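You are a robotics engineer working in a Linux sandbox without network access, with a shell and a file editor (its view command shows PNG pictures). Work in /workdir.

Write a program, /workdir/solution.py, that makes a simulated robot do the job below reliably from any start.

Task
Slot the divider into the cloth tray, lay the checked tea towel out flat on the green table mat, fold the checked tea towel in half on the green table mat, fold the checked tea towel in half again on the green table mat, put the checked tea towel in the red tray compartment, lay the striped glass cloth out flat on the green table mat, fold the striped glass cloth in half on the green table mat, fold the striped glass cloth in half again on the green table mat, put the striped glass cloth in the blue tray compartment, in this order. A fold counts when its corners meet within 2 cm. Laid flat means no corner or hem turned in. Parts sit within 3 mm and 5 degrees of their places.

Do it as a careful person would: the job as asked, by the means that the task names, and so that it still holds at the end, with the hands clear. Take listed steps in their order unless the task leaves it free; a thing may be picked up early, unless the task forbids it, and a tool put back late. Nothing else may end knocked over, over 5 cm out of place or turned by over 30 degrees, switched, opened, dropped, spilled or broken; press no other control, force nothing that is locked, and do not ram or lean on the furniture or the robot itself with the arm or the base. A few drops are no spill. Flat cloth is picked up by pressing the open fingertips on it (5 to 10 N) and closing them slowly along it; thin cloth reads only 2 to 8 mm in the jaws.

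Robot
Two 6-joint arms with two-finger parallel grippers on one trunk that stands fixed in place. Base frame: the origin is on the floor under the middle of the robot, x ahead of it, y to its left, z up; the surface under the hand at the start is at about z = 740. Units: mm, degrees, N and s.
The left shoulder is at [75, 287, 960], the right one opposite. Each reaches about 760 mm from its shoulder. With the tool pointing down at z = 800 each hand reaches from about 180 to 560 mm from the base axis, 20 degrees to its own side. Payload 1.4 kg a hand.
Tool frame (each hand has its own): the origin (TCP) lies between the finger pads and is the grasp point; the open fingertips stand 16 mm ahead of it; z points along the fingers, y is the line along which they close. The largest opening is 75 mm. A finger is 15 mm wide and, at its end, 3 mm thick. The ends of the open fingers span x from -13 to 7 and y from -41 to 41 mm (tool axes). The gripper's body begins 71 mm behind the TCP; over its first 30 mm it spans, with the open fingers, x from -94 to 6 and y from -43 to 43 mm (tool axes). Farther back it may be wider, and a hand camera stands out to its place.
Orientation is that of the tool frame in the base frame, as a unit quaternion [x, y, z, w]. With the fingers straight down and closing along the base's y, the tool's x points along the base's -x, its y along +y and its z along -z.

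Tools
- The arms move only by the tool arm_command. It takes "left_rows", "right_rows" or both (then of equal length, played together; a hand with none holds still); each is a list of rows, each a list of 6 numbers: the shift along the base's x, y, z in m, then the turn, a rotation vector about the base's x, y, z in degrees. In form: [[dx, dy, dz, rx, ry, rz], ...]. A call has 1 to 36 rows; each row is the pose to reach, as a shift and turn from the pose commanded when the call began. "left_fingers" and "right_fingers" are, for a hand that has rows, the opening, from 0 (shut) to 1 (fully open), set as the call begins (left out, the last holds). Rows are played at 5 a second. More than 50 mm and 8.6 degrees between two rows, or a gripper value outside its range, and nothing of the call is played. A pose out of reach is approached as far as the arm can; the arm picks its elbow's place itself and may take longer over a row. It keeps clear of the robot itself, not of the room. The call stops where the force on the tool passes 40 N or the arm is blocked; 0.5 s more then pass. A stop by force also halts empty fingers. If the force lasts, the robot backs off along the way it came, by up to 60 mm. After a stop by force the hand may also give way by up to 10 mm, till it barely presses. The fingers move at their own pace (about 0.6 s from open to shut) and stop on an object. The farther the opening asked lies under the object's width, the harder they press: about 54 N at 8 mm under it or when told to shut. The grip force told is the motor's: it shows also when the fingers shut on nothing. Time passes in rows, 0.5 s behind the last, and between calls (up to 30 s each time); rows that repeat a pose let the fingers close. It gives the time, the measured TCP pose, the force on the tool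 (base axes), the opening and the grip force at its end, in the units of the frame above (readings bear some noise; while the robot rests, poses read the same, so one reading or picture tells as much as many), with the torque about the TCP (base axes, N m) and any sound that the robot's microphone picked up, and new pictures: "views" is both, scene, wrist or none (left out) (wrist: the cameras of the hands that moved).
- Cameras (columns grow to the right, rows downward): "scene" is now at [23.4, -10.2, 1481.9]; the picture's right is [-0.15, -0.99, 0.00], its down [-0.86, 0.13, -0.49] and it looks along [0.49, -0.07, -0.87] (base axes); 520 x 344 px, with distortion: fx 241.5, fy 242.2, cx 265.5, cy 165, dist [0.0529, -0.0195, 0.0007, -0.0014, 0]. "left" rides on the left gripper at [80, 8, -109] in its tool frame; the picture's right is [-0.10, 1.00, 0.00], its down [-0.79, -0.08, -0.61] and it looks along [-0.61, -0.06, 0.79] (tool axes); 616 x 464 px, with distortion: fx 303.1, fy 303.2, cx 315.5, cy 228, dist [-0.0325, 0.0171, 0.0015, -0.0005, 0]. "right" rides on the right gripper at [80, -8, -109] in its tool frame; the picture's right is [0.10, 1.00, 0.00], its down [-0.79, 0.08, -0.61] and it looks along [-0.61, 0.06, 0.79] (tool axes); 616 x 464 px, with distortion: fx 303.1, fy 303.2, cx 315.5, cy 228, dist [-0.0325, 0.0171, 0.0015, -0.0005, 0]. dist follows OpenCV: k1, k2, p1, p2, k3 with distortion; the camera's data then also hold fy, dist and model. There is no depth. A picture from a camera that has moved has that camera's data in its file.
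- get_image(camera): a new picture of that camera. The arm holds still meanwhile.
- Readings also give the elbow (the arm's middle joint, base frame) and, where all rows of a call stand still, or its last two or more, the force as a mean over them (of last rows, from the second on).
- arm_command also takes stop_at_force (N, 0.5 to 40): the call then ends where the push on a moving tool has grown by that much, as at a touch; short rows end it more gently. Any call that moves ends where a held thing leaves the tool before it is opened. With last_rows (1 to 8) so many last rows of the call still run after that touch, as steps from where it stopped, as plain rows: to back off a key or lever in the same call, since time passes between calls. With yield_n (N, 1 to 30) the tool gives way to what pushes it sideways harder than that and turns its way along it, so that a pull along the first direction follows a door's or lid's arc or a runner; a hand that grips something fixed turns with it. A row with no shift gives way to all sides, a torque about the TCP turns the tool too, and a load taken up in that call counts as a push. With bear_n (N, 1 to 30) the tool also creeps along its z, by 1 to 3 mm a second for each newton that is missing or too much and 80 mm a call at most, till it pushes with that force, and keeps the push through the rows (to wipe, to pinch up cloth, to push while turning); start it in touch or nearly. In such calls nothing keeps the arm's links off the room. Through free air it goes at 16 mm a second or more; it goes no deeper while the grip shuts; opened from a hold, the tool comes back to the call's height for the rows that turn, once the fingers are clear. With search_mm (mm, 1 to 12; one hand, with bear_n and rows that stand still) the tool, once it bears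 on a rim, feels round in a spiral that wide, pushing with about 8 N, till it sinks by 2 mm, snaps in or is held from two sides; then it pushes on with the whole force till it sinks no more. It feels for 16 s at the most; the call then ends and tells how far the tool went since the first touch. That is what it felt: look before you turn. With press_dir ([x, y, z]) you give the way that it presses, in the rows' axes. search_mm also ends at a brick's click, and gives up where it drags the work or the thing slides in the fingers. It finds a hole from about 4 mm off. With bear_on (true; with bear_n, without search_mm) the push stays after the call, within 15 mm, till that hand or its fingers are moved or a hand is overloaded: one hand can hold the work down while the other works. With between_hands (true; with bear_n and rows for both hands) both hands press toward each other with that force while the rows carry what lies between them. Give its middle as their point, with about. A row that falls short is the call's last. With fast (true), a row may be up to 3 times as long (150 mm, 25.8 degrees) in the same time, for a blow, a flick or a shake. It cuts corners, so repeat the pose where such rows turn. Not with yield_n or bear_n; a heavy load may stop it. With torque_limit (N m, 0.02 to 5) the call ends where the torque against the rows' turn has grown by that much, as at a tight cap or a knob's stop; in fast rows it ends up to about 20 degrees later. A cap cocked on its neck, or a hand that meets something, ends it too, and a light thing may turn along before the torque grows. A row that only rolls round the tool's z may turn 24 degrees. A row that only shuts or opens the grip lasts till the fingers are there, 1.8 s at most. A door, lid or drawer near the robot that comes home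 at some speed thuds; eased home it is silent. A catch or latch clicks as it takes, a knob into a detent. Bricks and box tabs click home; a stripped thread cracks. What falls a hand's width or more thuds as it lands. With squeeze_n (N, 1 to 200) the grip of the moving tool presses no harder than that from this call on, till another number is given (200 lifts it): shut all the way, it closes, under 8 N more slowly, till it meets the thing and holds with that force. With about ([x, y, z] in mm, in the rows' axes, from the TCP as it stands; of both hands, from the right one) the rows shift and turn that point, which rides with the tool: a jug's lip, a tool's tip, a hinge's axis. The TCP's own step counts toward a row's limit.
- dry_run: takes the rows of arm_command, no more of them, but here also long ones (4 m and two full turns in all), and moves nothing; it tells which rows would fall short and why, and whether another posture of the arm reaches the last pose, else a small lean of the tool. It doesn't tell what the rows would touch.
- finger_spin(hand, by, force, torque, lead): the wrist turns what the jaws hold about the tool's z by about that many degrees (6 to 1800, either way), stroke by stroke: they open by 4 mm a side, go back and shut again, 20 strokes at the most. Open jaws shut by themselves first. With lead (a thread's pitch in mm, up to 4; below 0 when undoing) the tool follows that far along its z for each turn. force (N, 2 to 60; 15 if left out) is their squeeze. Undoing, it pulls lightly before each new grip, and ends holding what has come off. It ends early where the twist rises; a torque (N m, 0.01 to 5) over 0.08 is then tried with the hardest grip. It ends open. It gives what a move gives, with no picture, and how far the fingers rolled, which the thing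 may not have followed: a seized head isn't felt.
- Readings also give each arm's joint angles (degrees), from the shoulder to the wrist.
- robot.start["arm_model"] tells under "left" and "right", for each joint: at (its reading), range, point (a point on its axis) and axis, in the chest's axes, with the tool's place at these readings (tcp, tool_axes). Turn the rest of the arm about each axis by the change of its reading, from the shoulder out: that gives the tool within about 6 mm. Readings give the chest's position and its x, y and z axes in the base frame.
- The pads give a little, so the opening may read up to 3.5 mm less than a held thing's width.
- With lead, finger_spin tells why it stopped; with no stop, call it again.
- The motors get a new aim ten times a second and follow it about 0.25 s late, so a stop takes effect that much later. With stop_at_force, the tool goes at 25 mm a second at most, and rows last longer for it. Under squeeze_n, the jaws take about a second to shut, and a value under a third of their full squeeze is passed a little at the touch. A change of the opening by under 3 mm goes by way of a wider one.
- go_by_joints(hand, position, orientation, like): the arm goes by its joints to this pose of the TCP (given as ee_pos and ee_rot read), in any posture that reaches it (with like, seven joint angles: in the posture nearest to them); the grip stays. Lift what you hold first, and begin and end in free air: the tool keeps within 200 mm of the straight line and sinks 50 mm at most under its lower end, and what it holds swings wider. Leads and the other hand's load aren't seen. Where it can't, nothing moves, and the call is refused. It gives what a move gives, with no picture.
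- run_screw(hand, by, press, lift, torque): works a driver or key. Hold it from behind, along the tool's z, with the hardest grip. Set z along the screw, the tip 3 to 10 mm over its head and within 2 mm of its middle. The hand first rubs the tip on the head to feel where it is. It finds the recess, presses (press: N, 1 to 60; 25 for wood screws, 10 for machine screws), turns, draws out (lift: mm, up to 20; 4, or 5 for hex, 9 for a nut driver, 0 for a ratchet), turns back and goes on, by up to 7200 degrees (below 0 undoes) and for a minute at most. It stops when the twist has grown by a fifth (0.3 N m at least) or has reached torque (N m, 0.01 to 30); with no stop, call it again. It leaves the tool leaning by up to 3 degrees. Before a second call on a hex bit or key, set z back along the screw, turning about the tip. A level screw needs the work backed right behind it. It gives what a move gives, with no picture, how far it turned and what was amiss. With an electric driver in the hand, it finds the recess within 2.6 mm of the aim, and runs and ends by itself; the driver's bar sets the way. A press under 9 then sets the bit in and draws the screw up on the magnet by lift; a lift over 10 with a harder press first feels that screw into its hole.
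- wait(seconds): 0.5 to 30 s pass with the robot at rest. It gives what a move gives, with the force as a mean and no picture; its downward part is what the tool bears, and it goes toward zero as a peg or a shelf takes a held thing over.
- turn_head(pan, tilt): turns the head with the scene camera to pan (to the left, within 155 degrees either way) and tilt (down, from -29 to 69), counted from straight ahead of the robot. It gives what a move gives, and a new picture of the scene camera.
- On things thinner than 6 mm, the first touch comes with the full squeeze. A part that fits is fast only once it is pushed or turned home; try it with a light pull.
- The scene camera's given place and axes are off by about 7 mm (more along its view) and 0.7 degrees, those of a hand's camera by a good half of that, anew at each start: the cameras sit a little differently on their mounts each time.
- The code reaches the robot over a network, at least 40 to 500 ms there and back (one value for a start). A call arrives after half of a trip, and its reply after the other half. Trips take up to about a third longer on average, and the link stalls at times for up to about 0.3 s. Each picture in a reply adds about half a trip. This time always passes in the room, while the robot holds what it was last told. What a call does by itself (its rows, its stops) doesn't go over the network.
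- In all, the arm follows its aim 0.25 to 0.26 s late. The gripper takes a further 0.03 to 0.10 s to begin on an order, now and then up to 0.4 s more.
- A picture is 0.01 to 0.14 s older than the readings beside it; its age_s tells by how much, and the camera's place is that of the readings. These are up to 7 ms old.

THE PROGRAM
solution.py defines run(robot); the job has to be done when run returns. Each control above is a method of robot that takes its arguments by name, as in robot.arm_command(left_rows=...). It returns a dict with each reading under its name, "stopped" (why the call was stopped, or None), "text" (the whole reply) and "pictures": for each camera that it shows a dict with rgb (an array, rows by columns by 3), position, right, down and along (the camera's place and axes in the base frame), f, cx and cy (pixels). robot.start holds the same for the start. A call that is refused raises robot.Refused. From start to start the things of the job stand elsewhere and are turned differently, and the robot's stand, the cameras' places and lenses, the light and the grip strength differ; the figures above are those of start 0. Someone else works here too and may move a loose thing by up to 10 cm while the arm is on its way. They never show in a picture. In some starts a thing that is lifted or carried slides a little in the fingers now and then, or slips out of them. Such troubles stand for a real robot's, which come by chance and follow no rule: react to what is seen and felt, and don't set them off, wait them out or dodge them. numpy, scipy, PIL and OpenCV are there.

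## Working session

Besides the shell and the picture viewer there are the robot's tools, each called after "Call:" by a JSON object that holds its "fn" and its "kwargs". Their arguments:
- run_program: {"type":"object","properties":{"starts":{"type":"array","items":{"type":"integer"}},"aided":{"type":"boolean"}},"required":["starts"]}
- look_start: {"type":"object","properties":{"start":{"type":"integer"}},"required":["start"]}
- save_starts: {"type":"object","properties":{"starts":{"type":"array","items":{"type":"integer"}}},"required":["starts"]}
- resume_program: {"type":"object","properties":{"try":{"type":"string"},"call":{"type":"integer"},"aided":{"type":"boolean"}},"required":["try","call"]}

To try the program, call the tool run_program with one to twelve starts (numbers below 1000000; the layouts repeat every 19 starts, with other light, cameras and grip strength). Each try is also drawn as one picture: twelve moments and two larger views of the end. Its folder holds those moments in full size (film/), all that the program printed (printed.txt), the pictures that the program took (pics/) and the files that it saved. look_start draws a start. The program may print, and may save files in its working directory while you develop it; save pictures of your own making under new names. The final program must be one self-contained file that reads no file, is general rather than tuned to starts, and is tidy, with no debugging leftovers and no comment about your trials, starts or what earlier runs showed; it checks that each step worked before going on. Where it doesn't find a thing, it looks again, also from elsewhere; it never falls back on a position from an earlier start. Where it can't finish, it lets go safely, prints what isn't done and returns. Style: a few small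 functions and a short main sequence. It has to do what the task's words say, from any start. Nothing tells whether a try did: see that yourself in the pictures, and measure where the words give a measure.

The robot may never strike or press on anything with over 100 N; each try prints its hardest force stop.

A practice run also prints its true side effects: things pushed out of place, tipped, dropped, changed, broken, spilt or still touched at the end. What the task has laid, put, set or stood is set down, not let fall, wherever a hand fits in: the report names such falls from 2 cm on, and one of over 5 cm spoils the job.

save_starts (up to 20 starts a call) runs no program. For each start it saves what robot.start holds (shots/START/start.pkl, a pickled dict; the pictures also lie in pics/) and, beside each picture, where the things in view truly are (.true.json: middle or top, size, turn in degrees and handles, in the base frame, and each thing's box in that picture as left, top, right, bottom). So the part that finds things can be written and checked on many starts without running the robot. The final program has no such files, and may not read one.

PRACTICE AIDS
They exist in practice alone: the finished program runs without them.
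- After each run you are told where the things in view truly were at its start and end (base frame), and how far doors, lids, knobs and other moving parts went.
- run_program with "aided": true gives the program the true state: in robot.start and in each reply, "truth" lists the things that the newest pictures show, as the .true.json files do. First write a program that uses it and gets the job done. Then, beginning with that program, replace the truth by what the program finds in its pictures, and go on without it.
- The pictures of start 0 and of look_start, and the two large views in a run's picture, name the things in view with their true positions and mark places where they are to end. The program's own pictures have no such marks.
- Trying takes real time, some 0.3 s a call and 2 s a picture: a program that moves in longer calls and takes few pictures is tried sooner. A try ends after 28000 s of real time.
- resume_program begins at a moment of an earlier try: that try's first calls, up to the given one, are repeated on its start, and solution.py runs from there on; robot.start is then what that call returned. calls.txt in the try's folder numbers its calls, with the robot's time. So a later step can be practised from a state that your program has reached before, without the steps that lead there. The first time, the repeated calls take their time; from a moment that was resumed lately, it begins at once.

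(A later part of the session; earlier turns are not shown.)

```bash
cd /workdir; cat dev/p2*.py
```

```text
# ---------------------------------------------------------------- tray and divider

FLOOR_Z, RIM_Z = 746.0, 780.0
TRAY_INSIDE = (378.0, 238.0)
FLOOR_SIZE, FLOOR_AT = (173.0, 234.0), {"red": 100.5, "blue": -100.5}
DIVIDER = np.array([236.0, 14.0, 52.0])
BOX = np.array([[x, y, z] for x in (-0.5, 0.5) for y in (-0.5, 0.5) for z in (-0.5, 0.5)])


def beyond(view, rays, corners):
    """By about how many pixels the rays pass outside the convex body with these corners."""
    local = (corners - view.place) @ view.axes
    planes = np.cross(local[:, None], local).reshape(-1, 3)
    planes = planes[((planes @ local.T).max(1) < 1e-3) & planes.any(1)]
    return 300 * (rays @ planes.T / np.hypot(planes[:, 0], planes[:, 1])).max(1)


def fit_pose(misfit, pose, spread):
    """The pose near the given one that fits best, and its points' median misfit."""
    def errors(x, scale):
        misses = misfit(*remounted(*pose, x * spread))
        return np.r_[np.sign(misses) * scale * np.sqrt(np.log1p((misses / scale) ** 2) * 40 / len(misses)), x]

    x = np.zeros(6)
    for scale in (12, 4, 1.5):
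        x = least_squares(errors, x, args=(scale,), max_nfev=15).x
    pose = remounted(*pose, x * spread)
    return pose, np.median(np.abs(misfit(*pose)))


def thinned(points, count=250):
    return points[::len(points) // count + 1]


def fit_tray(view, guess, colours=("red", "blue"), divider=None):
    """The tray's pose (middle of its floor) from where its coloured floors meet wood, or None."""
    rays = {}
    for colour in colours:
        points, _, _, outer = outline(view.rgb, blobs(ndi.binary_opening(dyed(view.rgb, colour, 2.1), iterations=2), 300))
        keep = np.linalg.norm(view.ground(points, FLOOR_Z) - (guess[0] + guess[1][:, 0] * FLOOR_AT[colour])[:2], axis=1) < 175
        if divider:
            keep &= beyond(view, view.rays(points), divider[0] + BOX * DIVIDER @ divider[1].T) > 9
        rays[colour] = view.rays(thinned(points[keep & (outer[:, 1] > 1.15 * outer[:, 2])]))
    if sum(map(len, rays.values())) < 60:
        return None

    def misfit(place, axes):
        rim = place + (BOX[::2] * [*TRAY_INSIDE, 0] + UP * (RIM_Z - FLOOR_Z)) @ axes.T
        floors = {c: place + (BOX[::2] * [*FLOOR_SIZE, 0] + [FLOOR_AT[c], 0, 0]) @ axes.T for c in rays}
        return np.concatenate([np.maximum(beyond(view, rays[c], floors[c]), beyond(view, rays[c], rim)) for c in rays])

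    pose, miss = fit_pose(misfit, guess, np.array([10, 10, 1.5, 0.3, 0.3, 3]))
    DBG.say("tray", pose[0], turn_vector(pose[1]), miss)  #DBG
    return pose if miss < 1.5 else None


def spot_tray(view, yaw, colours=("red", "blue")):
    plan, middles = Plan(view, FLOOR_Z, box=(250, 890, -640, -100)), []
    for colour in colours:
        plain = ndi.distance_transform_edt(dyed(plan.rgb, colour, 1.9) & plan.seen) * plan.step > 35
        if not plain.any():
            return None
        middles.append(plan.places[plain].mean(0))
    yaw = heading(middles[0] - middles[1]) if len(middles) == 2 else yaw
    middle = np.mean([m - FLOOR_AT[c] * towards(yaw) for c, m in zip(colours, middles)], 0)
    return fit_tray(view, (at(middle, FLOOR_Z), turn([0, 0, yaw])), colours)


def is_dark_wood(rgb):
    r, g, b = cv2.GaussianBlur(rgb.astype(np.float32), (0, 0), 0.8).transpose(2, 0, 1) + 2
    return (g < 85) & (r > 1.02 * g) & (r < 2 * g) & (r > 1.22 * b) & (g > b)


def off_tray(view, rays, tray):
    shell = tray[0] + (BOX * [TRAY_INSIDE[0] + 12, TRAY_INSIDE[1] + 12, RIM_Z - TABLE_Z] + 14 * UP) @ tray[1].T
    return beyond(view, rays, shell) > 1.5


def fit_divider(view, guess, spread, tray=None):
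    """The divider's pose (its middle) from its dark outline, leaving out what may be the tray's wall; or None."""
    points, _, inner, outer = outline(view.rgb, blobs(ndi.binary_opening(is_dark_wood(view.rgb)), 60), 3.0)
    if len(points) < 40:
        return None
    rays = view.rays(points)
    near = np.abs(beyond(view, rays, guess[0] + BOX * DIVIDER @ guess[1].T)) < 4 + 4500 / np.linalg.norm(guess[0] - view.place)
    rays = thinned(rays[near & (outer.max(1) > 1.25 * inner.max(1)) & (tray is None or off_tray(view, rays, tray))])
    if len(rays) < 40:
        return None
    pose, miss = fit_pose(lambda place, axes: beyond(view, rays, place + BOX * DIVIDER @ axes.T), guess, np.array(spread))
    DBG.say("divider", pose[0], heading(pose[1][:, 0]), pose[1][2, :2] * 57.3, miss, len(rays))  #DBG
    DBG.box(view, rays, pose[0] + BOX * DIVIDER @ pose[1].T)  #DBG
    return pose if miss < 1 + 300 / np.linalg.norm(pose[0] - view.place) else None


def spot_divider(view, tray):
    """The divider where it stands outside the tray."""
    z = TABLE_Z + DIVIDER[2] / 2
    plan = Plan(view, z, 3.0, (280, 880, -600, 200))
    free = off_tray(view, view.rays(plan.pixels), tray).reshape(plan.seen.shape)
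    dark = plan.redraw(is_dark_wood(view.rgb).astype(np.float32)) * free
    cells, best = np.stack(np.mgrid[-52:53, -52:53], -1) * plan.step, (0.35, None, None)
    for yaw in range(-90, 90, 2):
        along, across = np.abs(cells @ towards(yaw)), np.abs(cells @ towards(yaw + 90))
        bar, ring = (along < 130) & (across < 13), (along < 150) & (across < 30)
        score = cv2.filter2D(dark, -1, bar / bar.sum() - 0.5 * (ring & ~bar) / (ring & ~bar).sum())
        if score.max() > best[0]:
            best = score.max(), plan.places.reshape(-1, 2)[score.argmax()], yaw
    DBG.say("bar", best)  #DBG
    return None if best[1] is None else fit_divider(view, (at(best[1], z), turn([0, 0, best[2]])), [8, 8, 0, 0, 0, 3], tray)


# How the hand holds the divider: from above, near the end that its camera sees.
HOLD = np.array([-62.0, 0.0, 19.0]), facing(0, 20)


def joined(pose, relative):
    return pose[0] + pose[1] @ relative[0], pose[1] @ relative[1]


def inverse(pose):
    return -pose[1].T @ pose[0], pose[1].T


def raised(pose, height):
    return pose[0] + height * UP, pose[1]


def near_divider(rig, tray, divider):
    """Brings the hand up to the standing divider; gives its pose as seen from there, or None."""
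    arm = rig.right
    for back, height in ((35, 60), (18, 36)):
        if divider:
            rig.play({arm: [joined(divider, (HOLD[0] + [-back, 0, height], HOLD[1]))]}, hold=2, fingers={arm: 34}, squeeze_n=200)
            divider = fit_divider(rig.look(arm), divider, [8, 8, 0, 0, 0, 3], tray)
    return divider


def grip_divider(rig, divider):
    arm, hold = rig.right, joined(divider, HOLD)
    if rig.play({arm: [raised(hold, 30)]}, fingers={arm: 34}) or rig.play({arm: [hold]}, speed=60, hold=1):
        return False
    rig.grip({arm: 0}, rows=3)
    return 9 < arm.width < 17


def slot_pose(tray, along=0.0, across=0.0, lift=0.0, tilt=0.0, swing=0.0):
    """A pose of the divider, counted from its seat at the lower corner of the end by the mat."""
    seat, corner = tray[1] @ turn([0, 0, -90]), DIVIDER * [0.5, 0, 0.5]
    axes = seat @ turn([0, 0, swing]) @ turn([0, -tilt, 0])
    return tray[0] + seat @ [along - corner[0], across, lift] + axes @ corner, axes


def slot_state(tray, pose):
    """The five numbers of slot_pose for a pose of the divider."""
    place, axes = joined(inverse(slot_pose(tray)), pose)
    corner = DIVIDER * [0.5, 0, 0.5]
    return np.r_[place + corner - axes @ corner, np.degrees(np.arcsin(axes[2, 0])), heading(axes[:, 0])]


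def wiggle(start, end, swing, rows=18):
    """Slot states from start to end, with a swing about them that dies away."""
    return [np.add(start, np.subtract(end, start) * min(1, 1.3 * k / rows)) + np.multiply(swing, np.sin(k * 1.05) * min(1, (rows - k) / 6))
            for k in range(1, rows + 1)]


def insert_divider(rig, tray, short):
    """Lowers one end of the held divider so far short of the wall, draws it into its slot and lowers the other end."""
    arm, held, rim = rig.right, inverse(HOLD), RIM_Z - FLOOR_Z

    def go(states, **options):
        rig.move({arm: [joined(slot_pose(tray, *state), inverse(held)) for state in states]}, **options)
        DBG.say("slot", np.array(states[-1], float), slot_state(tray, joined(arm.pose, held)))  #DBG
        if arm.width < 9:
            raise Mishap("the divider has left the fingers")
        return slot_state(tray, joined(arm.pose, held))

    rig.move({arm: [raised(arm.aim, max(5.0, RIM_Z + 63 - arm.aim[0][2]))]}, speed=80)
    go([(14, 32, rim + 14, 6, 0)], speed=120, hold=2)
    view = rig.look(arm)
    held = joined(inverse(arm.pose), fit_divider(view, joined(arm.pose, held), [6, 1, 1, 0, 0, 0.5]) or joined(arm.pose, held))
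    tray = fit_tray(view, tray, divider=joined(arm.pose, held)) or tray
    DBG.say("held", joined(HOLD, held)[0], turn_vector(joined(HOLD, held)[1]))  #DBG
    go([(short, 0, rim + 12, 6, 0)], speed=60)
    if go(wiggle((short, 0, rim + 4, 6, 0), (short, 0, 20, 6, 0), (0, 4, 0, 0, 0)))[2] > 21.5:
        raise Mishap("the divider's end rests on the rim")
    for start, end, width in ((short, -8, short / 5), (5, -5, 5), (6, -5, 9)):
        if go(wiggle((start, 0, 20, 6, 0), (end, 0, 20, 6, 0), (0, width, 0, 0, 0), 12 if end < -5 else 18))[0] < 2.5:
            break
    if go(wiggle((-7, 0, 20, 6, 0), (-7, 0, 14, 0, 0), (0, 0, 0, 0, 1.5)))[3] > 3:
        go(wiggle((-9, 0, 14, 0, 0), (-9, 0, 14, 0, 0), (0, 0, 0, 0, 3)))
    _, _, lift, tilt, _ = go([(0, 0, -7, 0, 0)], speed=30, hold=2)
    rig.look(arm)  #DBG
    if lift > 16 or tilt > 1.6:
        raise Mishap("the divider does not go down")


def divider_in_slot(rig, tray):
    """The pose of the divider where it sits or leans in its slot, or None; and whether it is fully down."""
    arm = rig.right
    rig.play({arm: [(at(tray[0][:2] - [40, 0], 880), facing(0, 12))]}, hold=2)
    view = rig.look(arm)
    seat = slot_pose(fit_tray(view, tray, divider=slot_pose(tray)) or tray)
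    seen = fit_divider(view, seat, [0, 0, 5, 0, 3, 0])
    return seen, seen is not None and -9 < seen[0][2] - seat[0][2] < 2 and abs(seen[1][2, 0]) < 0.025


def succeeds(step, *arguments):
    try:
        step(*arguments)
    except Mishap as mishap:
        print(f"{step.__name__}: {mishap}")
        DBG.say("MISHAP", step.__name__, mishap)  #DBG
        return False
    return True


def slot_divider(rig):
    arm, leaning = rig.right, None
    for short in (9, 15, 12, 20, 9, 15):
        tray = search(rig, lambda view: spot_tray(view, rig.mat_yaw), "tray", arm)
        if not leaning:
            stand = near_divider(rig, tray, search(rig, lambda view: spot_divider(view, tray), "divider", arm))
        taken = stand and grip_divider(rig, leaning or stand)
        if taken and not succeeds(insert_divider, rig, tray, short) and arm.width > 9:
            rig.play({arm: [raised(arm.aim, RIM_Z + 85 - arm.aim[0][2]), raised(joined(stand, HOLD), 80), raised(joined(stand, HOLD), -2)]},
                     speed=80, hold=2)
            taken = False
        rig.grip({arm: 34})
        rig.play({arm: [raised(arm.aim, 60)]})
        leaning, seated = divider_in_slot(rig, tray) if taken else (None, False)
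        rig.park(wide=True)
        if seated:
            return
    raise Trouble("the divider would not go into its slot")
```

```bash
cd /workdir; cat dev/dbg.py dev/e45.py dev/build.py dev/ed.py; cat dev/p5*.py
```

```text
import pickle, sys, os, time, cv2, numpy as np
np.set_printoptions(precision=1,suppress=True,linewidth=200)
class Proxy:
    def __init__(s,robot,d): s._r=robot; s._d=d; s.start=robot.start; s.Refused=robot.Refused
    def __getattr__(s,n):
        f=getattr(s._r,n)
        def g(**k):
            s._d.n+=1
            if s._d.t>getattr(s._d,'cap',1e9): raise TimeoutError('cap')
            r=f(**k)
            if 't' in r: s._d.t=r['t']
            if r.get('truth'): s._d.truth.update({t['name']:t for t in r['truth']})
            return r
        return g
class Dbg:
    def __init__(s): s.n=0; s.t=0; s.truth={}; s.f=None; s.t0=time.time(); s.k=0
    def wrap(s,robot):
        s.f=open('log.txt','w'); s.truth.update({t['name']:t for t in robot.start.get('truth',[])}); return Proxy(robot,s)
    def say(s,*a):
        print(f'[{s.n} {s.t:.0f}s]',*[np.round(x,2) if isinstance(x,float) else x for x in a],file=s.f or sys.stdout,flush=True)
    def keep(s,name,o):
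        if s.f: pickle.dump(o,open(f'k_{name}.pkl','wb'))
    def img(s,name,rgb):
        if s.f: cv2.imwrite(f'x_{s.n:03d}_{name}.png',np.ascontiguousarray(rgb[...,::-1]))
        else: s.last=rgb
    def moved(s,rig,arms,reply):
        k=2
        while sys._getframe(k).f_code.co_name in('move','carry','go','<lambda>'): k+=1
        who=sys._getframe(k).f_code.co_name
        if who in('grip','park','jump'): who=sys._getframe(k+1).f_code.co_name+'.'+who
        s.say('  .',who,*[f"|{a.side[0]} {a.pose[0]} e{a.pose[0]-a.aim[0]} Fz{a.force[2]:.0f} w{a.width} t{np.degrees(a.pose[1][2,1]):.1f}" for a in arms],reply['stopped'] or '')
        extra=[l for l in reply['text'].split('\n') if not l.startswith(('left_','right_','chest','head','t:','stops so')) and 'joints allow' not in l]
        if extra: s.say('    !',extra)
    def view(s,rig,name,view):
        if not s.f: return
        pickle.dump(dict(view.__dict__,truth=dict(s.truth),mat=rig.mat),open(f'v_{s.n:03d}_{name}.pkl','wb')); s.img(name,view.rgb)
        c=[f"{n[:7]} {np.array(t['corners']).astype(int).tolist()} top {t['top_z']}" for n,t in s.truth.items() if 'corners' in t and n[:7] in getattr(s,'watch','checked striped')]
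        if c: s.say('  pic',name,*c)
    def gaps(s,dye):
        t=s.truth.get({'red':'checked tea towel','blue':'striped glass cloth'}[dye])
        if not t: return ''
        c=np.array(t['corners'])[:,:2]; d=np.linalg.norm(c[:,None]-c,axis=2)
        pr=min((((0,1),(2,3)),((0,3),(1,2))),key=lambda p:d[p[0]]+d[p[1]])
        return f"TRUE pairs {[(c[a]-c[b]).astype(int).tolist() for a,b in pr]} all {d.max():.0f} top {t['top_z']} c {c.astype(int).tolist()}"
    def box(s,view,rays,corners):
        im=np.ascontiguousarray(view.rgb.copy())
        for i in range(8):
            for j in (1,2,4):
                if not i&j: cv2.polylines(im,[np.round(view.pixels(np.linspace(corners[i],corners[i+j],12))*16).astype(np.int32)],False,(0,255,255),1,cv2.LINE_8,4)
        for u,v in view.pixels(view.place+100*rays@view.axes.T).round().astype(int): im[v%im.shape[0],u%im.shape[1]]=(255,0,255)
        s.img('box',im)
    def mark(s,rig,name,**more):
        rig.take(rig.robot.wait(seconds=.5))
        st=dict(arms=[dict(a.__dict__) for a in rig.arms],rig={k:v for k,v in rig.__dict__.items() if k not in('robot','arms','left','right')},n=s.n,more=more,t=s.t)
        pickle.dump(st,open(f'm_{name}.pkl','wb')); s.say('MARK',name,'call',s.n,f'real {time.time()-s.t0:.0f}')
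    def resume(s,robot,G,run,name):
        st=pickle.load(open(f'/workdir/runs/{run}/m_{name}.pkl','rb'))
        rig=G['Rig'].__new__(G['Rig']); rig.robot=s.wrap(robot); rig.__dict__.update(st['rig']); s.n=st['n']; s.t=st['t']
        s.say('resume',robot.start.get('t'),st['t'],robot.start.get('left_ee_pos'),st['arms'][0]['reading'][0],robot.start.get('right_ee_pos'),st['arms'][1]['reading'][0])
        rig.arms=tuple(G['Arm'].__new__(G['Arm']) for _ in range(2))
        for a,d in zip(rig.arms,st['arms']): a.push=0.; a.adrift=False; a.__dict__.update(d)
        rig.left,rig.right=rig.arms; s.more=st['more']
        return rig
DBG=Dbg()
def topview(view,z=741,res=1.5,box=(250,880,-300,450)):
    X,Y=np.meshgrid(np.arange(box[1],box[0],-res),np.arange(box[3],box[2],-res),indexing='ij')
    uv=view.pixels(np.c_[X.ravel(),Y.ravel(),np.full(X.size,z)]).reshape(*X.shape,2).astype(np.float32)
    im=cv2.remap(view.rgb,uv[...,0],uv[...,1],cv2.INTER_CUBIC)
    for x in range(300,box[1],100):
        for y in range(-600,box[3],100):
            u,v=int((box[3]-y)/res),int((box[1]-x)/res); cv2.drawMarker(im,(u,v),(0,0,0),0,5)
    return im
Dbg.top=lambda s,view,name='top',**k: s.img(name,topview(view,**k))
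Dbg.shot=lambda s,rig,arm=None: rig.look(arm)
def variant(n,tag):
    for k in range(1000):
        try: os.close(os.open(f'/workdir/dev/lock/{tag}_{k}',os.O_CREAT|os.O_EXCL)); return k%n
        except FileExistsError: pass
Dbg.variant=lambda s,n,tag: variant(n,tag)
Dbg.hook=lambda s,*a: None

def wtops(s,rig,name,c,rx=190,ry=150,res=1.):
    ims=[]
    for a in rig.arms:
        v=rig.look(a); im=topview(v,z=743,res=res,box=(int(c[0])-rx,int(c[0])+rx,int(c[1])-ry,int(c[1])+ry))
        for b in rig.arms:
            p=b.pose[0]+b.pose[1]@np.array([7,0,16.]); cv2.drawMarker(im,(int((int(c[1])+ry-p[1])/res),int((int(c[0])+rx-p[0])/res)),(255,255,0),1,9)
        ims.append(im)
    s.img(name,np.hstack(ims))
Dbg.wtops=wtops
Dbg.o=[1,1,0,0]; Dbg.yaw1=-10
exec(open('/workdir/dev/exp.py').read())
DBG.cap=960; DBG.pics=(3,)
run=guarded(run)
import sys,glob,re
parts=sorted(glob.glob('/workdir/dev/p[0-9]_*.py'))
if sys.argv[1]=='final':
    s='\n\n'.join(open(p).read() for p in parts)
    s=''.join(l for l in s.splitlines(True) if '#DBG' not in l)
    open('/workdir/solution.py','w').write(s)
else:
    s='\n\n'.join(open(p).read() for p in parts)
    s="import sys; sys.path.insert(0,'/workdir/dev')\nfrom dbg import DBG\n"+s
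    open('/workdir/dev/full.py','w').write(s)
    if sys.argv[1]!='lib':
        if sys.argv[1]!='dev': s+='\n\n'+open(sys.argv[1]).read()
        open('/workdir/solution.py','w').write(s)
import re
def sub(f,a,b):
    s=open(f).read(); assert s.count(a)==1,(f,a,s.count(a)); open(f,'w').write(s.replace(a,b))
def func(f,name,new):
    s=open(f).read(); m=re.search(r'^def '+name+r'\(.*?(?=^def |^class |\Z)',s,re.S|re.M); open(f,'w').write(s[:m.start()]+new.strip('\n')+'\n'+('\n\n' if m.end()<len(s) else '')+s[m.end():])
P1,P2,P3,P4,P5=['/workdir/dev/'+n+'.py' for n in ('p1_core','p2_divider','p3_cloth','p4_fold','p5_job')]
EXP,DB='/workdir/dev/exp.py','/workdir/dev/dbg.py'
# ---------------------------------------------------------------- the job

def see(rig, colour, wide=False, jutting=False):
    """The outline of the cloth of that colour, with the hands out of the way."""
    def finder(view):
        plan = Plan(view)
        mask = cloth_mask(plan, rig.mat, colour)
        DBG.top(view, "top", res=1.6, box=(230, 740, -290, 330))  #DBG
        shape = None if mask is None else Shape(plan, mask, rig.mat)
        if shape and jutting:
            shape.find_hem(view, rig.edge)
        return shape

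    rig.park(wide=wide)
    return search(rig, finder, colour + " cloth", rig.left)


def let_go(rig):
    """Sets down on the mat what the fingers hold, and opens them."""
    tips = {arm: arm.aim[0] + arm.aim[1] @ TIP for arm in rig.arms if 0.45 < arm.width < 15}
    if tips and max(place[2] for place in tips.values()) > MAT_Z + 15:
        middle = np.mean(list(tips.values()), 0)
        shift = np.clip(middle[:2], rig.mat_centre - [60, 60], rig.mat_centre + [-20, 60]) - middle[:2]
        rig.play({arm: [tip(place[:2] + shift / 2, max(place[2] - MAT_Z, 90), facing(0, 12)), tip(place[:2] + shift, 12, facing(0, 24))]
                  for arm, place in tips.items()}, speed=120, hold=1)
    rig.grip(dict.fromkeys(rig.arms, 40))


def attempt(rig, step, *arguments):
    done = succeeds(step, rig, *arguments)
    if not done:
        let_go(rig)
    return done


def by_near_edge(rig, size):
    """The place on the mat for a cloth that measures `size` ahead and across."""
    return rectangle(rig.mat[NEAR].mean(0) + min(size[0] / 2 + 30, 216) * towards(rig.mat_yaw), rig.mat_yaw, size)


def lay_flat(rig, colour, size):
    """Works on the cloth till it lies flat by the mat's near edge; gives its outline and its size ahead and across."""
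    remedies, faults = itertools.cycle([FAR, NEAR, None, NEAR, FAR, None]), []
    for step in range(40):
        shape = see(rig, colour, wide=step == 0)
        sides = sides_of(shape.corners)
        size = tuple(sorted(size, reverse=bool(step > 1 and sides[1::2].min() > 330 > sides[::2].max())))
        goal, (corners, short) = by_near_edge(rig, size), shape.fit(size)
        placed = np.linalg.norm(corners - goal, axis=1).max() < 30 and within(rig.mat, corners, 4).all()
        fault = max(short.max(), (sides_of(goal) - sides).max())
        DBG.say("flat?", colour, f"on {shape.on_mat:.2f} area {shape.area / np.prod(size):.2f}", short.max(1), sides_of(shape.corners), (corners - goal).mean(0), yaw_of(corners), placed)  #DBG
        if placed and fault < 9 + min(len(faults), 6):
            return shape, size
        if shape.on_mat < 0.5:
            lift = max(size) > 300 or step % 4 == 3
            attempt(rig, fetch, shape.corners, goal + [0.18 * (goal.mean(0) - shape.middle)[0], size[1] / 3 - 90],
                    22 if lift else 17 + 9 * (step % 4), lift)
        elif len(faults) < (3 if shape.area > 0.62 * np.prod(size) else min(step, 1)) or 2 < len(faults) < 9 and (fault < 20 or fault < faults[-2] - 8):
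            faults.append(fault)
            attempt(rig, smooth, shape.corners, corners if placed else goal, len(faults) > 2)
        else:
            pair, faults = next(remedies), []
            attempt(rig, *((hang, shape.corners, goal, pair) if pair else (turn_round, shape.corners)))
    raise Trouble("it would not lie flat")


def fold_at_edge(rig, colour, corners, size, deeper):
    """Slides the cloth till its near hem juts a little over the table's edge, and folds it there."""
    point, yaw = rig.edge
    ahead, aside, wide = towards(yaw), towards(yaw + 90), size[1] > 240
    point = point + (28 if wide else 5) * aside
    for slack in (4, 4, 4.5, 5, 6, 7, 8, 9):
        hem, lie = corners[NEAR], yaw_of(corners)
        DBG.say("JUTS", (point - hem) @ ahead, lie, hem.mean(0))  #DBG
        if np.abs((point - hem) @ ahead - 25.5).max() < slack and abs((hem.mean(0) - point) @ aside) < 3 * slack:
            return fold(rig, colour, corners, size, deeper)
        if wide:
            reach = np.linalg.norm(hem[0] - hem[1]) / 2 - 22
            ways = {arm: (xy + 50 * towards(lie) - 25 * arm.sign * towards(lie + 90), point + 24 * ahead + arm.sign * reach * aside)
                    for arm, xy in zip(rig.arms, hem)}
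            stroke(rig, {arm: (start, end + 13 * unit(end - start)) for arm, (start, end) in ways.items()})
        else:
            skew = np.clip(wrap(heading(hem[1] - hem[0]) + 90 - lie), -6, 6)
            slide(rig, (hem.mean(0) + 70 * towards(lie), lie + skew), (point + 45 * ahead, yaw))
        corners = see(rig, colour, jutting=True).corners
    raise Mishap("the hem will not lie along the table's edge")


def square_up(rig, colour, shape, size):
    """Strokes out the pleats and the slant that handling has left in an unfolded cloth; gives its outline."""
    for _ in range(4):
        if sides_of(shape.corners)[::2].min() > size[1] - 15 and abs(yaw_of(shape.corners) - rig.mat_yaw) < 5:
            break
        attempt(rig, smooth, shape.corners, rectangle(shape.middle, rig.mat_yaw, size), True)
        shape = see(rig, colour)
        DBG.spreaded(rig, colour, shape, size)  #DBG
    return shape


def fold_in_half(rig, colour, shape, size):
    """Folds the cloth, which measures `size` ahead and across, so as to halve its long side; gives its new outline, or None."""
    long, short = max(size), min(size)
    for tried in range(4):
        if size[1] > size[0] and np.diff(sides_of(shape.corners))[::2].sum() < 0:
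            attempt(rig, turn_round, shape.corners)
            shape = see(rig, colour)
            DBG.turned(rig, colour, shape, size[::-1])  #DBG
        if short > 240:
            shape = square_up(rig, colour, shape, (long, short))
        if shape.matches((long, short), 30):
            folded = attempt(rig, fold_at_edge, colour, shape.corners, (long, short), 4 * tried)
            shape = see(rig, colour, jutting=not folded)
            if folded:
                DBG.folded(rig, colour, shape, (long / 2, short))  #DBG
                even = shape.matches((long / 2, short), 22) and sides_of(shape.corners)[1::2].mean() < long / 2 + 12
                return shape if even else None
    return None


def fold_twice(rig, colour, size):
    """Lays the cloth flat and folds it twice, starting over where a fold fails; gives its outline."""
    for _ in range(3):
        shape, size = lay_flat(rig, colour, size)
        DBG.mark(rig, "flat" + colour)  #DBG
        half = fold_in_half(rig, colour, shape, size)
        quarter = half and fold_in_half(rig, colour, half, (max(size) // 2, min(size)))
        if quarter:
            return quarter
    raise Trouble("it would not fold")


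def overhang(view, place, yaw, colour):
    """Where the cloth lies out over its compartment's walls, or None."""
    plan = Plan(view, RIM_Z, box=(place[0] - 160, place[0] + 160, place[1] - 130, place[1] + 300))
    outside = blobs(dyed(plan.rgb, colour, 1.6) & ~within(rectangle(place, yaw, FLOOR_SIZE), plan.places, -10), 15)
    DBG.say("OVER", outside.sum() * 4)  #DBG
    DBG.img("over", np.where(outside[..., None], [0, 255, 255], plan.rgb).astype(np.uint8)[::-1, ::-1])  #DBG
    return plan.places[outside].mean(0) if outside.sum() * plan.step ** 2 > 400 else None


def put_away(rig, colour, shape, free):
    """Brings the folded cloth level with its compartment and draws it in."""
    rig.park(wide=True)
    tray = search(rig, lambda view: spot_tray(view, rig.mat_yaw, free), "tray", rig.right)
    place, yaw = (tray[0] + tray[1][:, 0] * FLOOR_AT[colour])[:2], heading(tray[1][:, 0])
    for opening, least in ((56, 2.6), (64, 2.6), (64, 0.5)):
        if abs((shape.middle - place) @ towards(yaw)) > 25 or (shape.middle - place) @ towards(yaw + 90) < 270:
            attempt(rig, slide, (shape.corners.mean(0), yaw_of(shape.corners)), (place + 300 * towards(yaw + 90), yaw))
            shape = see(rig, colour)
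        if attempt(rig, draw_in, shape, place, yaw, opening, least):
            break
        shape = see(rig, colour)
    else:
        raise Trouble("it cannot be taken up")
    DBG.put(rig, place, yaw, colour)  #DBG
    for _ in range(4):
        rig.park(wide=True)
        rest = overhang(rig.look(), place, yaw, colour)
        if rest is None:
            return
        attempt(rig, stroke, {rig.right: (place + 50 * unit(rest - place), place + 10 * unit(rest - place))})
    raise Trouble("it is not all in its compartment")


def run(robot):
    robot = DBG.wrap(robot)  #DBG
    rig, left_to_do = Rig(robot), ["the divider", "the checked tea towel", "the striped glass cloth"]
    try:
        rig.park(wide=True)
        find_mat(rig)
        for arm in rig.arms:
            calibrate(rig, arm)
            rig.park(wide=True)
        find_edge(rig)
        rig.park(wide=True)
        DBG.mark(rig, "cal")  #DBG
        slot_divider(rig)
        left_to_do.pop(0)
        for size, free in (((300, 400), ("red", "blue")), ((280, 280), ("blue",))):
            put_away(rig, free[0], fold_twice(rig, free[0], size), free)
            left_to_do.pop(0)
    except (Trouble, Mishap) as trouble:
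        let_go(rig)
        print(f"Not done: {', '.join(left_to_do)} ({trouble}).")
        DBG.say("TROUBLE", trouble)  #DBG
    rig.park(wide=True)
```

```bash
cd /workdir; cat dev/p3*.py dev/p4*.py
```

```text
# ---------------------------------------------------------------- seeing cloth

FAR, NEAR = [1, 0], [2, 3]                          # pairs of corners, the left one first


def closed(mask, radius):
    return ndi.distance_transform_edt(ndi.distance_transform_edt(~mask) <= radius) > radius


def cloth_mask(plan, mat, colour):
    """The cloth of that colour: on the mat all that is not green, beside it what its pattern spans."""
    beside_tray = (plan.places - mat[0]) @ unit(mat[1] - mat[0]) > -30
    own = blobs(dyed(plan.rgb, colour) & beside_tray, 60 / plan.step ** 2)
    other = blobs(dyed(plan.rgb, "blue" if colour == "red" else "red") & beside_tray, 60 / plan.step ** 2)
    mask = closed(own, 24 / plan.step) | within(mat, plan.places, 4) & ~is_green(plan.rgb) & plan.seen
    if other.any():
        mask &= ndi.distance_transform_edt(~own) < ndi.distance_transform_edt(~other)
    labels, count = ndi.label(ndi.binary_opening(mask, iterations=2))
    votes = np.bincount(labels[own], minlength=count + 2)[1:]
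    return ndi.binary_fill_holes(labels == 1 + votes.argmax()) if votes.max() * plan.step ** 2 > 1500 else None


def four_corners(border):
    """The widest quadrangle within a border, anticlockwise, with blurred corners sharpened."""
    hull = cv2.convexHull(border.astype(np.float32))[:, 0].astype(float)
    cross = hull[:, None, 0] * hull[:, 1] - hull[:, None, 1] * hull[:, 0]
    areas = cross[:, :, None] + cross[None] + cross.T[:, None]
    i, j = np.unravel_index(np.ptp(areas, axis=2).argmax(), cross.shape)
    corners = hull[[i, areas[i, j].argmin(), j, areas[i, j].argmax()]]
    sharp = corners.copy()
    for k, corner in enumerate(corners):
        distances, lines = np.linalg.norm(border - corner, axis=1), []
        sides = [unit(corners[(k + turn_by) % 4] - corner) for turn_by in (-1, 1)]
        for side, other in (sides, sides[::-1]):
            run = border[(distances > 10) & (distances < 45) & ((border - corner) @ (side - other) > 0)]
            if len(run) > 5:
                normal = np.linalg.svd(run - run.mean(0))[2][1]
                lines.append(np.r_[normal, normal @ run.mean(0)])
        if len(lines) == 2:
            meeting = np.linalg.lstsq(np.array(lines)[:, :2], np.array(lines)[:, 2], rcond=None)[0]
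            if np.linalg.norm(meeting - corner) < 8:
                sharp[k] = meeting
    return sharp


def matched(corners, goal):
    """The corners in the order of the goal's."""
    return max((np.roll(corners, k, 0) for k in range(4)), key=lambda c: ((c - c.mean(0)) * (goal - goal.mean(0))).sum())


def yaw_of(corners):
    return heading(corners[0] + corners[1] - corners[2] - corners[3] - left_of(corners[1] + corners[2] - corners[0] - corners[3]))


def sides_of(corners):
    """Lengths of the far, left, near and right sides."""
    return np.linalg.norm(np.roll(corners, -1, 0) - corners, axis=1)


def cloth_end(view, start, way, floor):
    """How far from the start the cloth gives way to the floor's colour."""
    steps = np.arange(0, 60, 0.5)
    change = view.colours(start + steps[:, None] * way, MAT_Z + 2) - floor
    contrast = np.linalg.norm(change, axis=1) + np.ptp(change, axis=1)
    first = 1 + np.argmax(np.r_[contrast[1:] < 38, True])
    return steps[np.flatnonzero(contrast[:first] >= contrast[max(first - 12, 0):first].max() / 2)[-1]]


class Shape:
    """A cloth's outline on the table; its corners run anticlockwise from the far right one."""

    def __init__(self, plan, mask, mat):
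        self.border, self.area = plan.border(mask), mask.sum() * plan.step ** 2
        self.middle, self.on_mat = plan.places[mask].mean(0), within(mat, plan.places[mask]).mean()
        self.corners = matched(four_corners(self.border), mat)

    def depths(self, points):
        """How far the points lie inside the outline."""
        return np.array([cv2.pointPolygonTest(self.border.astype(np.float32), tuple(map(float, p)), True) for p in points])

    def fit(self, size):
        """The rectangle of that size that hugs the outline best, and by how much each side falls short of it."""
        def outside(pose):
            local = (self.border[::3] - pose[:2]) @ np.array([towards(pose[2]), towards(pose[2] + 90)]).T
            return (np.abs(local) - np.divide(size, 2)).max(1)

        pose = least_squares(lambda x: np.where((d := outside(x)) > 0, d, -3 * np.log1p(np.abs(d) / 3)),
                             np.r_[self.corners.mean(0), yaw_of(self.corners)], diff_step=None, x_scale=[1, 1, 0.3]).x
        corners = rectangle(pose, pose[2], size)
        return corners, np.array([-self.depths(np.linspace(corners[k], corners[(k + 1) % 4], 25)) for k in range(4)])

    def matches(self, size, slack):
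        corners, short = self.fit(size)
        return short.max() < slack and within(corners, self.border, -slack).all()

    def span(self, a, b):
        """Where the line through two points leaves the cloth."""
        along = unit(b - a)
        reach = ((self.border - a) @ along)[np.abs((self.border - a) @ left_of(along)) < 10]
        if len(reach) == 0:
            raise Mishap("the cloth does not lie where it should")
        return a + along * (reach.min() + 2), a + along * (reach.max() - 2)

    def find_hem(self, view, edge):
        """Measures anew, against the floor, the near corners that jut over the table's edge."""
        point, ahead = edge[0], towards(edge[1])
        if ((self.border - point) @ ahead).min() > 8:
            return
        sides = self.span(point + 32 * ahead, point + 32 * ahead - left_of(ahead))
        for near, far, side, sign in zip(NEAR, FAR, sides, (1, -1)):
            along = unit(self.corners[far] - side)
            outward = sign * left_of(along)
            if (self.span(side - 20 * outward, side - 20 * outward + along)[0] - point) @ ahead < 8:
                lines = side - 32 * along - np.arange(10, 30, 2)[:, None] * outward
                floor = np.median(view.colours(lines - 60 * along, MAT_Z), axis=0)
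                corner = side - (32 + np.median([cloth_end(view, start, -along, floor) for start in lines])) * along
                shift = cloth_end(view, corner + 5 * along - 25 * outward, outward, floor) - 25
                self.corners[near] = corner + (shift if -12 < shift < 3 else -4) * outward
# ---------------------------------------------------------------- handling cloth

# How far the left and the right corner of a turned hem spring on when let go, by the size of the cloth.
RUN_ON = {(400, 300): (16, 11), (300, 200): (11, 9), (280, 280): (-4, 1), (280, 140): (5, 4)}


def tip(xy, height, axes, push=0.0):
    """A pose given by its fingertips and their height over the mat."""
    return at(xy, MAT_Z + height) - axes @ TIP, axes, push


def stance(arm, xy, yaw=None, lean=0):
    """The most upright axes, from that lean on, with both fingertips level that reach a spot on the table."""
    for tried in range(lean, 48, 3):
        axes = facing(arm.bearing(xy) if yaw is None else yaw, tried)
        if arm.reaches(*tip(xy, 0, axes)[:2]):
            return axes
    raise Mishap("a spot on the cloth is out of reach")


def touch(rig, spots, opening, push):
    """Sets the open fingertips of {arm: (xy, axes)} on the cloth."""
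    rig.move({arm: [tip(xy, 75, axes), tip(xy, 25, axes)] for arm, (xy, axes) in spots.items()},
             fingers=dict.fromkeys(spots, opening), squeeze_n=200)
    rig.move({arm: [tip(xy, 8, axes)] for arm, (xy, axes) in spots.items()}, speed=50, hold=1)
    aims = {arm: xy + (arm.aim[0] - arm.pose[0])[:2] for arm, (xy, _) in spots.items()}
    rig.move({arm: [tip(aims[arm], 2, axes, push)] for arm, (_, axes) in spots.items()}, speed=50, hold=1)


def holding(arms):
    return all(arm.width > 0.45 for arm in arms)


def check_hold(arms):
    if not holding(arms):
        raise Mishap("the fingers hold no cloth")


def pinch(rig, spots, opening=50):
    """Bunches the cloth between the fingers."""
    for push in (7, 10):
        touch(rig, spots, opening, push)
        rig.grip(dict.fromkeys(spots, 0), squeeze=6, rows=6)
        rig.grip(dict.fromkeys(spots, 0), squeeze=50)
        spots = {arm: spot for arm, spot in spots.items() if arm.width < 1}
        if not spots:
            return
        rig.grip(dict.fromkeys(spots, opening))
    raise Mishap("the fingers catch too little cloth")


def sweep_off(rig, arms, way):
    """Eases the fingers open and draws them off a fold, upwards and along `way`."""
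    poses = {arm: arm.aim for arm in arms}
    for ahead, height, opening, speed in ((6, 0, 18, 30), (36, 22, 18, 60), (42, 60, 45, 100)):
        rig.move({arm: [(place + at(ahead * way, height), axes)] for arm, (place, axes) in poses.items()},
                 speed=speed, hold=int(height == 0), fingers=dict.fromkeys(arms, opening))


def unpinch(rig, spots, opening, ways):
    """Presses the pinches of {arm: (xy, axes)} down and opens them out along their ways."""
    rig.move({arm: [tip(xy, 1, axes, 5)] for arm, (xy, axes) in spots.items()}, speed=50, hold=1)
    rig.move({arm: [tip(xy + ways[arm], 1, axes, 5)] for arm, (xy, axes) in spots.items()},
             speed=120, hold=3, fingers=dict.fromkeys(spots, opening), squeeze_n=200)


def inset(corners, k, depth):
    return corners[k] + depth * (unit(corners[(k + 1) % 4] - corners[k]) + unit(corners[k - 1] - corners[k]))


def fetch(rig, corners, goal, depth, lift):
    """Draws the cloth towards the goal by its leading corner, lifted or under the fingertips, along its diagonal at the last."""
    k = ((goal - goal.mean(0)) @ (goal.mean(0) - corners.mean(0))).argmax()
    start, end = inset(corners, k, depth), inset(goal, k, depth - (2 if lift else 6))
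    bend = np.array([start[0], end[1] + np.clip(start[1] - end[1], *np.multiply([-0.8, 0.8], abs(end[0] - start[0])))])
    way = np.vstack([np.linspace(start, bend, 5), np.linspace(bend, end, 7)[1:]])
    arm = rig.left if np.linalg.norm(start - rig.right.points[0, :2]) > 590 else rig.right
    way = [xy for xy in way if np.linalg.norm(xy - arm.points[0, :2]) < 620] or [start]
    axes = stance(arm, start)
    if lift:
        pinch(rig, {arm: (start, axes)})
        rig.move({arm: [tip(start, 20, axes)] + [tip(xy, 25, axes) for xy in way] + [tip(way[-1], 4, axes)]}, speed=150, hold=1)
        rig.grip({arm: 40})
    else:
        touch(rig, {arm: (start, axes)}, 8, 5)
        rig.move({arm: [tip(xy, 0, axes, 5) for xy in way]}, speed=110, hold=1)
        rig.move({arm: [raised(arm.pose, 40)]}, speed=100)


def stroke(rig, ways, push=4):
    """Slides the cloth under the fingertips, {arm: (from, to)}."""
    axes = {arm: stance(arm, max(way, key=lambda xy: np.linalg.norm(xy - arm.points[0, :2])), arm.bearing(way[0]))
            for arm, way in ways.items()}
    touch(rig, {arm: (way[0], axes[arm]) for arm, way in ways.items()}, 8, push)
    rig.move({arm: [tip(way[1], 0, axes[arm], push)] for arm, way in ways.items()}, speed=70, hold=1)
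    rig.move({arm: [raised(arm.pose, 40)] for arm in ways}, speed=100)


def smooth(rig, corners, goal, firmly):
    """Strokes the two corners that are the most amiss to their places, and a little outwards; firmly, those of a pleated hem."""
    amiss, short = goal - corners, sides_of(goal) - sides_of(corners)
    need = np.linalg.norm(amiss, axis=1) + (amiss * (goal - goal.mean(0))).sum(1) / 250
    pair, push, spread = max((NEAR, FAR, [1, 3], [2, 0]), key=lambda pair: need[pair].sum()), 4, 7
    if firmly and short[::2].max() > 12:
        pair, push, spread = FAR if short[0] > short[2] else NEAR, 7, 12
    ways = {}
    for arm, k, other in zip(rig.arms, pair, pair[::-1]):
        way = np.array([inset(corners, k, 12), inset(goal, k, 11) + spread * unit(goal[k] - goal[other])
                        + unit(amiss[k]) * min(4, np.linalg.norm(amiss[k]) / 2)])
        too_far = np.linalg.norm(way - arm.points[0, :2], axis=1).max() - 630
        too_near = ((rig.edge[0] - way) @ towards(rig.edge[1])).max() + 15
        ways[arm] = way + (1.1 * max(too_far, 0) - max(too_near, 0)) * unit(goal[3] - goal[0])
    stroke(rig, ways, push)


def hang(rig, corners, goal, pair):
    """Lifts the cloth clear by two neighbouring corners and trails it down flat; by the far ones, in over the table's edge."""
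    ahead, depth = unit(goal[0] - goal[3]), np.linalg.norm(goal[0] - goal[3]) - 20
    way, spots, ends = ahead if pair == FAR else -ahead, {}, {}
    width = min(np.linalg.norm(goal[0] - goal[1]), np.linalg.norm(np.subtract(*corners[pair])) + 25)
    middle = goal[pair].mean(0) - (max(20, depth - 300) if pair == FAR else 20) * way
    for arm, k, other in zip(rig.arms, pair, pair[::-1]):
        along = unit(corners[other] - corners[k])
        inward = left_of(along) * np.sign(left_of(along) @ (corners.mean(0) - corners[k]))
        spots[arm] = (xy := corners[k] + 38 * along + 24 * inward), stance(arm, xy, wrap(heading(inward), 180), 12)
        ends[arm] = middle + (width / 2 - 51) * arm.sign * left_of(ahead)

    def carry(*steps, **options):
        rig.move({arm: [tip(xy - back * way, height, turn(at(-arm.sign * ahead, 0) * min(15, height // 15)) @ facing(heading(ahead), lean))
                        for back, height, lean in steps] for arm, xy in ends.items()}, **options)
        check_hold(ends)

    pinch(rig, spots, 40)
    rig.move({arm: [raised(arm.aim, 60)] for arm in ends}, speed=100)
    if pair == FAR:
        carry((0.6 * depth, depth + 40, 20), speed=170)
        carry((depth + 80, depth + 50, 12), (depth + 80, depth - 65, 12), (0.4 * depth, 50, 45), (50, 25, 45), (8, 10, 45), speed=150)
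    else:
        carry((0.5 * depth, depth + 40, 12), speed=170)
        carry((depth + 30, depth + 30, 12), (depth, depth - 15, 12), (0.4 * depth, 50, 12), (50, 25, 0), (8, 10, 0), speed=150)
    axes = facing(heading(ahead), 45 if pair == FAR else 0)
    unpinch(rig, {arm: (xy, axes) for arm, xy in ends.items()}, 48, {arm: 22 * arm.sign * left_of(ahead) + 4 * way for arm in ends})
    rig.move({arm: [raised(arm.pose, 25), raised(arm.pose, 70)] for arm in ends}, speed=100, fingers=dict.fromkeys(ends, 60))


def slide(rig, start, end):
    """Slides the folded cloth over the mat under the right hand's spread fingertips, from one (xy, yaw) to another."""
    arm = rig.right
    axes = stance(arm, max(start[0], end[0], key=lambda xy: np.linalg.norm(xy - arm.points[0, :2])), end[1])
    touch(rig, {arm: (start[0], turn([0, 0, start[1] - end[1]]) @ axes)}, 70, 4)
    lag = min(10, 4 + np.linalg.norm(end[0] - start[0]) / 3)
    axes = turn([0, 0, np.clip(end[1] - start[1], -3, 3)]) @ axes
    rig.move({arm: [tip(end[0] + lag * unit(end[0] - start[0]), 2, axes, 4)]}, speed=65, hold=1)
    rig.move({arm: [raised(arm.pose, 50)]}, speed=100)


def turn_round(rig, corners):
    """Turns the cloth a quarter turn to the left, by the mat's near edge, under one fingertip of each hand."""
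    start, angle, ways = corners.mean(0), rig.mat_yaw + 90 - yaw_of(corners), {}
    middle = rig.mat[NEAR].mean(0) + (sides_of(corners).max() / 2 + 12) * towards(rig.mat_yaw) + 18 * towards(rig.mat_yaw + 90)
    for arm, k in zip(rig.arms, (1, 3)):
        spoke, ways[arm] = (corners[k] - start) * 0.7, []
        for share in np.linspace(0, 1.06, 7):
            xy = start + (middle - start) * min(1, 2 * share) + turn([0, 0, angle * share])[:2, :2] @ spoke
            ways[arm].append((xy, arm.leaned(at(xy, MAT_Z + 16), facing(angle * (share - 0.5) - 25 * arm.sign))))
    touch(rig, {arm: way[0] for arm, way in ways.items()}, 8, 4)
    rig.move({arm: [tip(xy, 0, axes, 4) for xy, axes in way[1:]] for arm, way in ways.items()}, speed=70, hold=1)
    rig.move({arm: [raised(arm.pose, 40)] for arm in ways}, speed=100)


def inwards(arm, yaw, roll, slope=44, swing=0):
    """Axes that point at the other hand and down; from roll 0 to 180 the camera goes from the far to the near side."""
    return facing(yaw - arm.sign * (90 - swing), 90 - slope) @ turn([0, 0, -arm.sign * (roll - 90)])


def lower_tip(xy, height, axes, opening=0):
    """A pose given by the tip of its lower finger."""
    return tip(xy, height, axes)[0] + axes[:, 1] * np.sign(axes[2, 1]) * opening / 2, axes


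def scoop(rig, spots):
    """Brings a finger of each hand up under the corners that jut over the table's edge, at {arm: xy}, and grips all layers."""
    yaw, grips = rig.edge[1], {}

    def pose(arm, ahead, aside, height, opening, roll):
        xy = spots[arm] + ahead * towards(yaw) + arm.sign * aside * towards(yaw + 90)
        poses = [lower_tip(xy, height, inwards(arm, yaw, grips[arm][0] + roll, swing=grips[arm][1] + more), opening) for more in range(0, 20, 2)]
        return next((tried for tried in poses if arm.reaches(*tried)), poses[-1])

    def go(*steps, **options):
        stop = rig.play({arm: [pose(arm, *step) for step in steps] for arm in spots}, fingers=dict.fromkeys(spots, steps[-1][3]), **options)
        DBG.scooped(rig, spots)  #DBG
        if stop:
            rig.play({arm: [pose(arm, 0, 48, 0, 62, 6), pose(arm, 30, 55, 100, 62, 30)] for arm in spots}, fingers=dict.fromkeys(spots, 62))
            raise Mishap(stop)

    for arm in spots:
        for grips[arm] in ((40, 0), (46, 0), (52, -5), (58, -12)):
            if rig.can_follow(arm, [pose(arm, 30, 55, 100, 72, 30), pose(arm, -7, 42, -35, 72, 0), pose(arm, -5, 3, -35, 72, 0),
                                    pose(arm, -7, 0, -8, 52, 0)]):
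                break
        DBG.say("GRIP", arm.side, grips[arm])  #DBG
    go((30, 55, 100, 72, 30), (-6, 44, 10, 72, 6), squeeze_n=200, hold=1)
    go((-5, 42, -35, 72, 0), (-4, 4, -35, 72, 0), speed=55)
    go((-4, 2, -14, 62, 0), speed=40)
    go((-3, 0, -2, 52, 0), speed=40)
    go((-2, 0, 4, 30, 14), hold=1)
    go((-1, 0, 6, 0, 28), hold=3, squeeze_n=50)
    go((30, 0, 60, 0, 35), speed=80, hold=1)
    DBG.say("SCOOP", [a.width for a in spots])  #DBG


def corner_seen(view, mat, guess, way, height):
    """The point of the cloth on the mat, near the guess, that lies farthest along the way; or None."""
    plan = Plan(view, MAT_Z + height, 0.8, (guess[0] - 45, guess[0] + 55, guess[1] - 60, guess[1] + 60))
    mask = blobs(ndi.binary_opening(~is_green(plan.rgb) & plan.seen & within(mat, plan.places, 10), iterations=2), 150)
    places = plan.places[mask]
    corner = places[(places @ way).argmax()] if len(places) else None
    DBG.corner(plan, mask, guess, corner)  #DBG
    return corner if corner is not None and np.abs(corner - guess).max() < 52 else None


def left_behind(rig, colour, spot):
    """Whether a layer of the cloth still lies by that spot of the table's edge."""
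    plan = Plan(rig.look(), step=1.0, box=(spot[0] - 25, spot[0] + 8, spot[1] - 45, spot[1] + 20))
    DBG.say("BEHIND", dyed(plan.rgb, colour).mean())  #DBG
    DBG.top(rig.look(), "behind", res=1, box=(int(spot[0]) - 40, int(spot[0]) + 90, int(spot[1]) - 110, int(spot[1]) + 50))  #DBG
    return dyed(plan.rgb, colour).mean() > 0.12


def fold(rig, colour, corners, size, deeper):
    """Takes the cloth's near corners at the table's edge and turns them over on to the far ones; where one slips, lays them back."""
    (point, yaw), along, doubled = rig.edge, towards(yaw_of(corners)), size[1] < 240
    drag, top = max(0.0, size[0] - 300), 0.39 * size[0]         # a long cloth is drawn nearer, within reach
    starts, grips, targets = {}, {}, dict(zip(rig.arms, corners[FAR] - drag * along))
    for arm, corner, depth, run_on in zip(rig.arms, corners[NEAR], (23 + (2 + deeper) * doubled, 20), RUN_ON[size]):
        jut = (point - corner) @ towards(yaw)
        starts[arm] = corner + jut * along - arm.sign * depth * left_of(along)
        grips[arm] = (jut + run_on) * along + (arm.sign * depth - 5 * doubled) * left_of(along)
        DBG.say("JUT", jut, starts[arm], targets[arm])  #DBG

    def carry(*steps, opening=0, **options):
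        stop = rig.play({arm: [lower_tip(xy + (targets[arm] - grips[arm] - xy) * share + arm.sign * out * left_of(along), height,
                                         inwards(arm, heading(along), roll, slope), opening) for share, out, height, roll, slope in steps]
                         for arm, xy in starts.items()}, fingers=dict.fromkeys(starts, opening), **options)
        return not stop and holding(starts)

    def release(share, roll):
        carry((share, 0, 11, roll, 36), opening=18, speed=60, squeeze_n=200)
        carry(*[(share, out, height, roll, 36) for out, height in ((0, 11), (18, 10), (38, 10), (50, 50))], opening=36, speed=60)

    scoop(rig, starts)
    caught = holding(starts) and not (doubled and (rig.left.width < 1.8 or left_behind(rig, colour, starts[rig.left])))
    rise = (0.12, 0, top + 0.7 * drag, 80, 42) if drag else (0.25, 0, 0.8 * top, 80, 42)
    if not (caught and carry(rise, (0.5, 0, top, 110, 42), speed=90, hold=2)):
        carry((0.15, 0, 70, 80, 42), (0.08, 0, 11, 60, 36), speed=90)
        release(0.08, 60)
        raise Mishap("a corner has slipped")
    for arm in starts:
        guess = targets[arm] - 18 * along
        corner = corner_seen(rig.look(arm), rig.mat, guess, along + 1.2 * arm.sign * left_of(along), 6 if doubled else 2)
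        DBG.say("CORNER", None if corner is None else corner - targets[arm], arm.pose[0] - arm.aim[0])  #DBG
        targets[arm] = guess if corner is None else corner
    carry((0.76, 0, 0.6 * top, 150, 40), (0.82, 0, 50, 165, 36), speed=90, hold=1)
    for arm in starts:  #DBG
        corner = corner_seen(rig.look(arm), rig.mat, targets[arm] + 15 * along, along + 1.2 * arm.sign * left_of(along), 6 if doubled else 2)  #DBG
        DBG.say("SECOND", None if corner is None else corner - targets[arm])  #DBG
    carry((0.97, 0, 28, 168, 36), (1, 0, 11, 172, 36), speed=70, hold=1)
    DBG.landed(rig)  #DBG
    release(1, 172)


def take_edge(rig, edge, outward, axes, opening):
    """Pinches up a folded edge between a finger on the mat and one on the cloth; gives the spot that is held."""
    arm, spot = rig.right, edge - (opening - 14) * outward

    def tilted(width):
        return turn(min(10, np.degrees(3.2 / width)) * at(left_of(outward), 0)) @ axes

    touch(rig, {arm: (spot + opening / 2 * outward, tilted(opening))}, opening, 7)
    for width in np.arange(opening - 8, 9, -8):         # the finger on the cloth stays put, so that the layers do not roll
        rig.play({arm: [tip(spot + (width / 2 - 4) * outward, 2, tilted(width), 7)]}, hold=1, fingers={arm: width}, squeeze_n=200)
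    rig.grip({arm: 0}, squeeze=50)
    rig.move({arm: [tip(spot + 4 * outward, 20, axes)]}, speed=90)
    return spot + 4 * outward


def draw_in(rig, shape, place, yaw, opening, least):
    """Takes the folded cloth by its right edge, at least so thick, and draws it over the tray's wall to its place."""
    arm, way, outward = rig.right, towards(yaw - 90), towards(yaw_of(shape.corners) - 90)
    back, edge = shape.span(shape.middle, shape.middle + outward)
    end = place + way * (np.linalg.norm(edge - back) / 2 - opening + 29)
    axes = stance(arm, end, yaw)
    first = stance(arm, edge, yaw_of(shape.corners), round(np.degrees(np.arccos(-axes[2, 2]))))
    start = take_edge(rig, edge + 2 * outward, outward, first, opening)
    DBG.say("EDGE", arm.width)  #DBG
    DBG.img("edge", rig.look(arm).rgb[60:260, 175:455])  #DBG
    if arm.width < least:
        rig.move({arm: [tip(start + 6 * outward, 8, first)]}, speed=60)
        sweep_off(rig, [arm], outward)
        raise Mishap("the fingers catch only some of the layers")
    rig.move({arm: [tip(start + 45 * outward, 85, axes), tip(end - 130 * way, 85, axes)]}, speed=90)
    check_hold([arm])
    rig.move({arm: [tip(end - 30 * way, 60, axes), tip(end, 30, axes), tip(end, 14, axes)]}, speed=90, hold=1)
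    rig.grip({arm: 22})
    rig.move({arm: [tip(end + 24 * way, 16, axes), tip(end + 26 * way, 75, axes)]}, speed=60)
```

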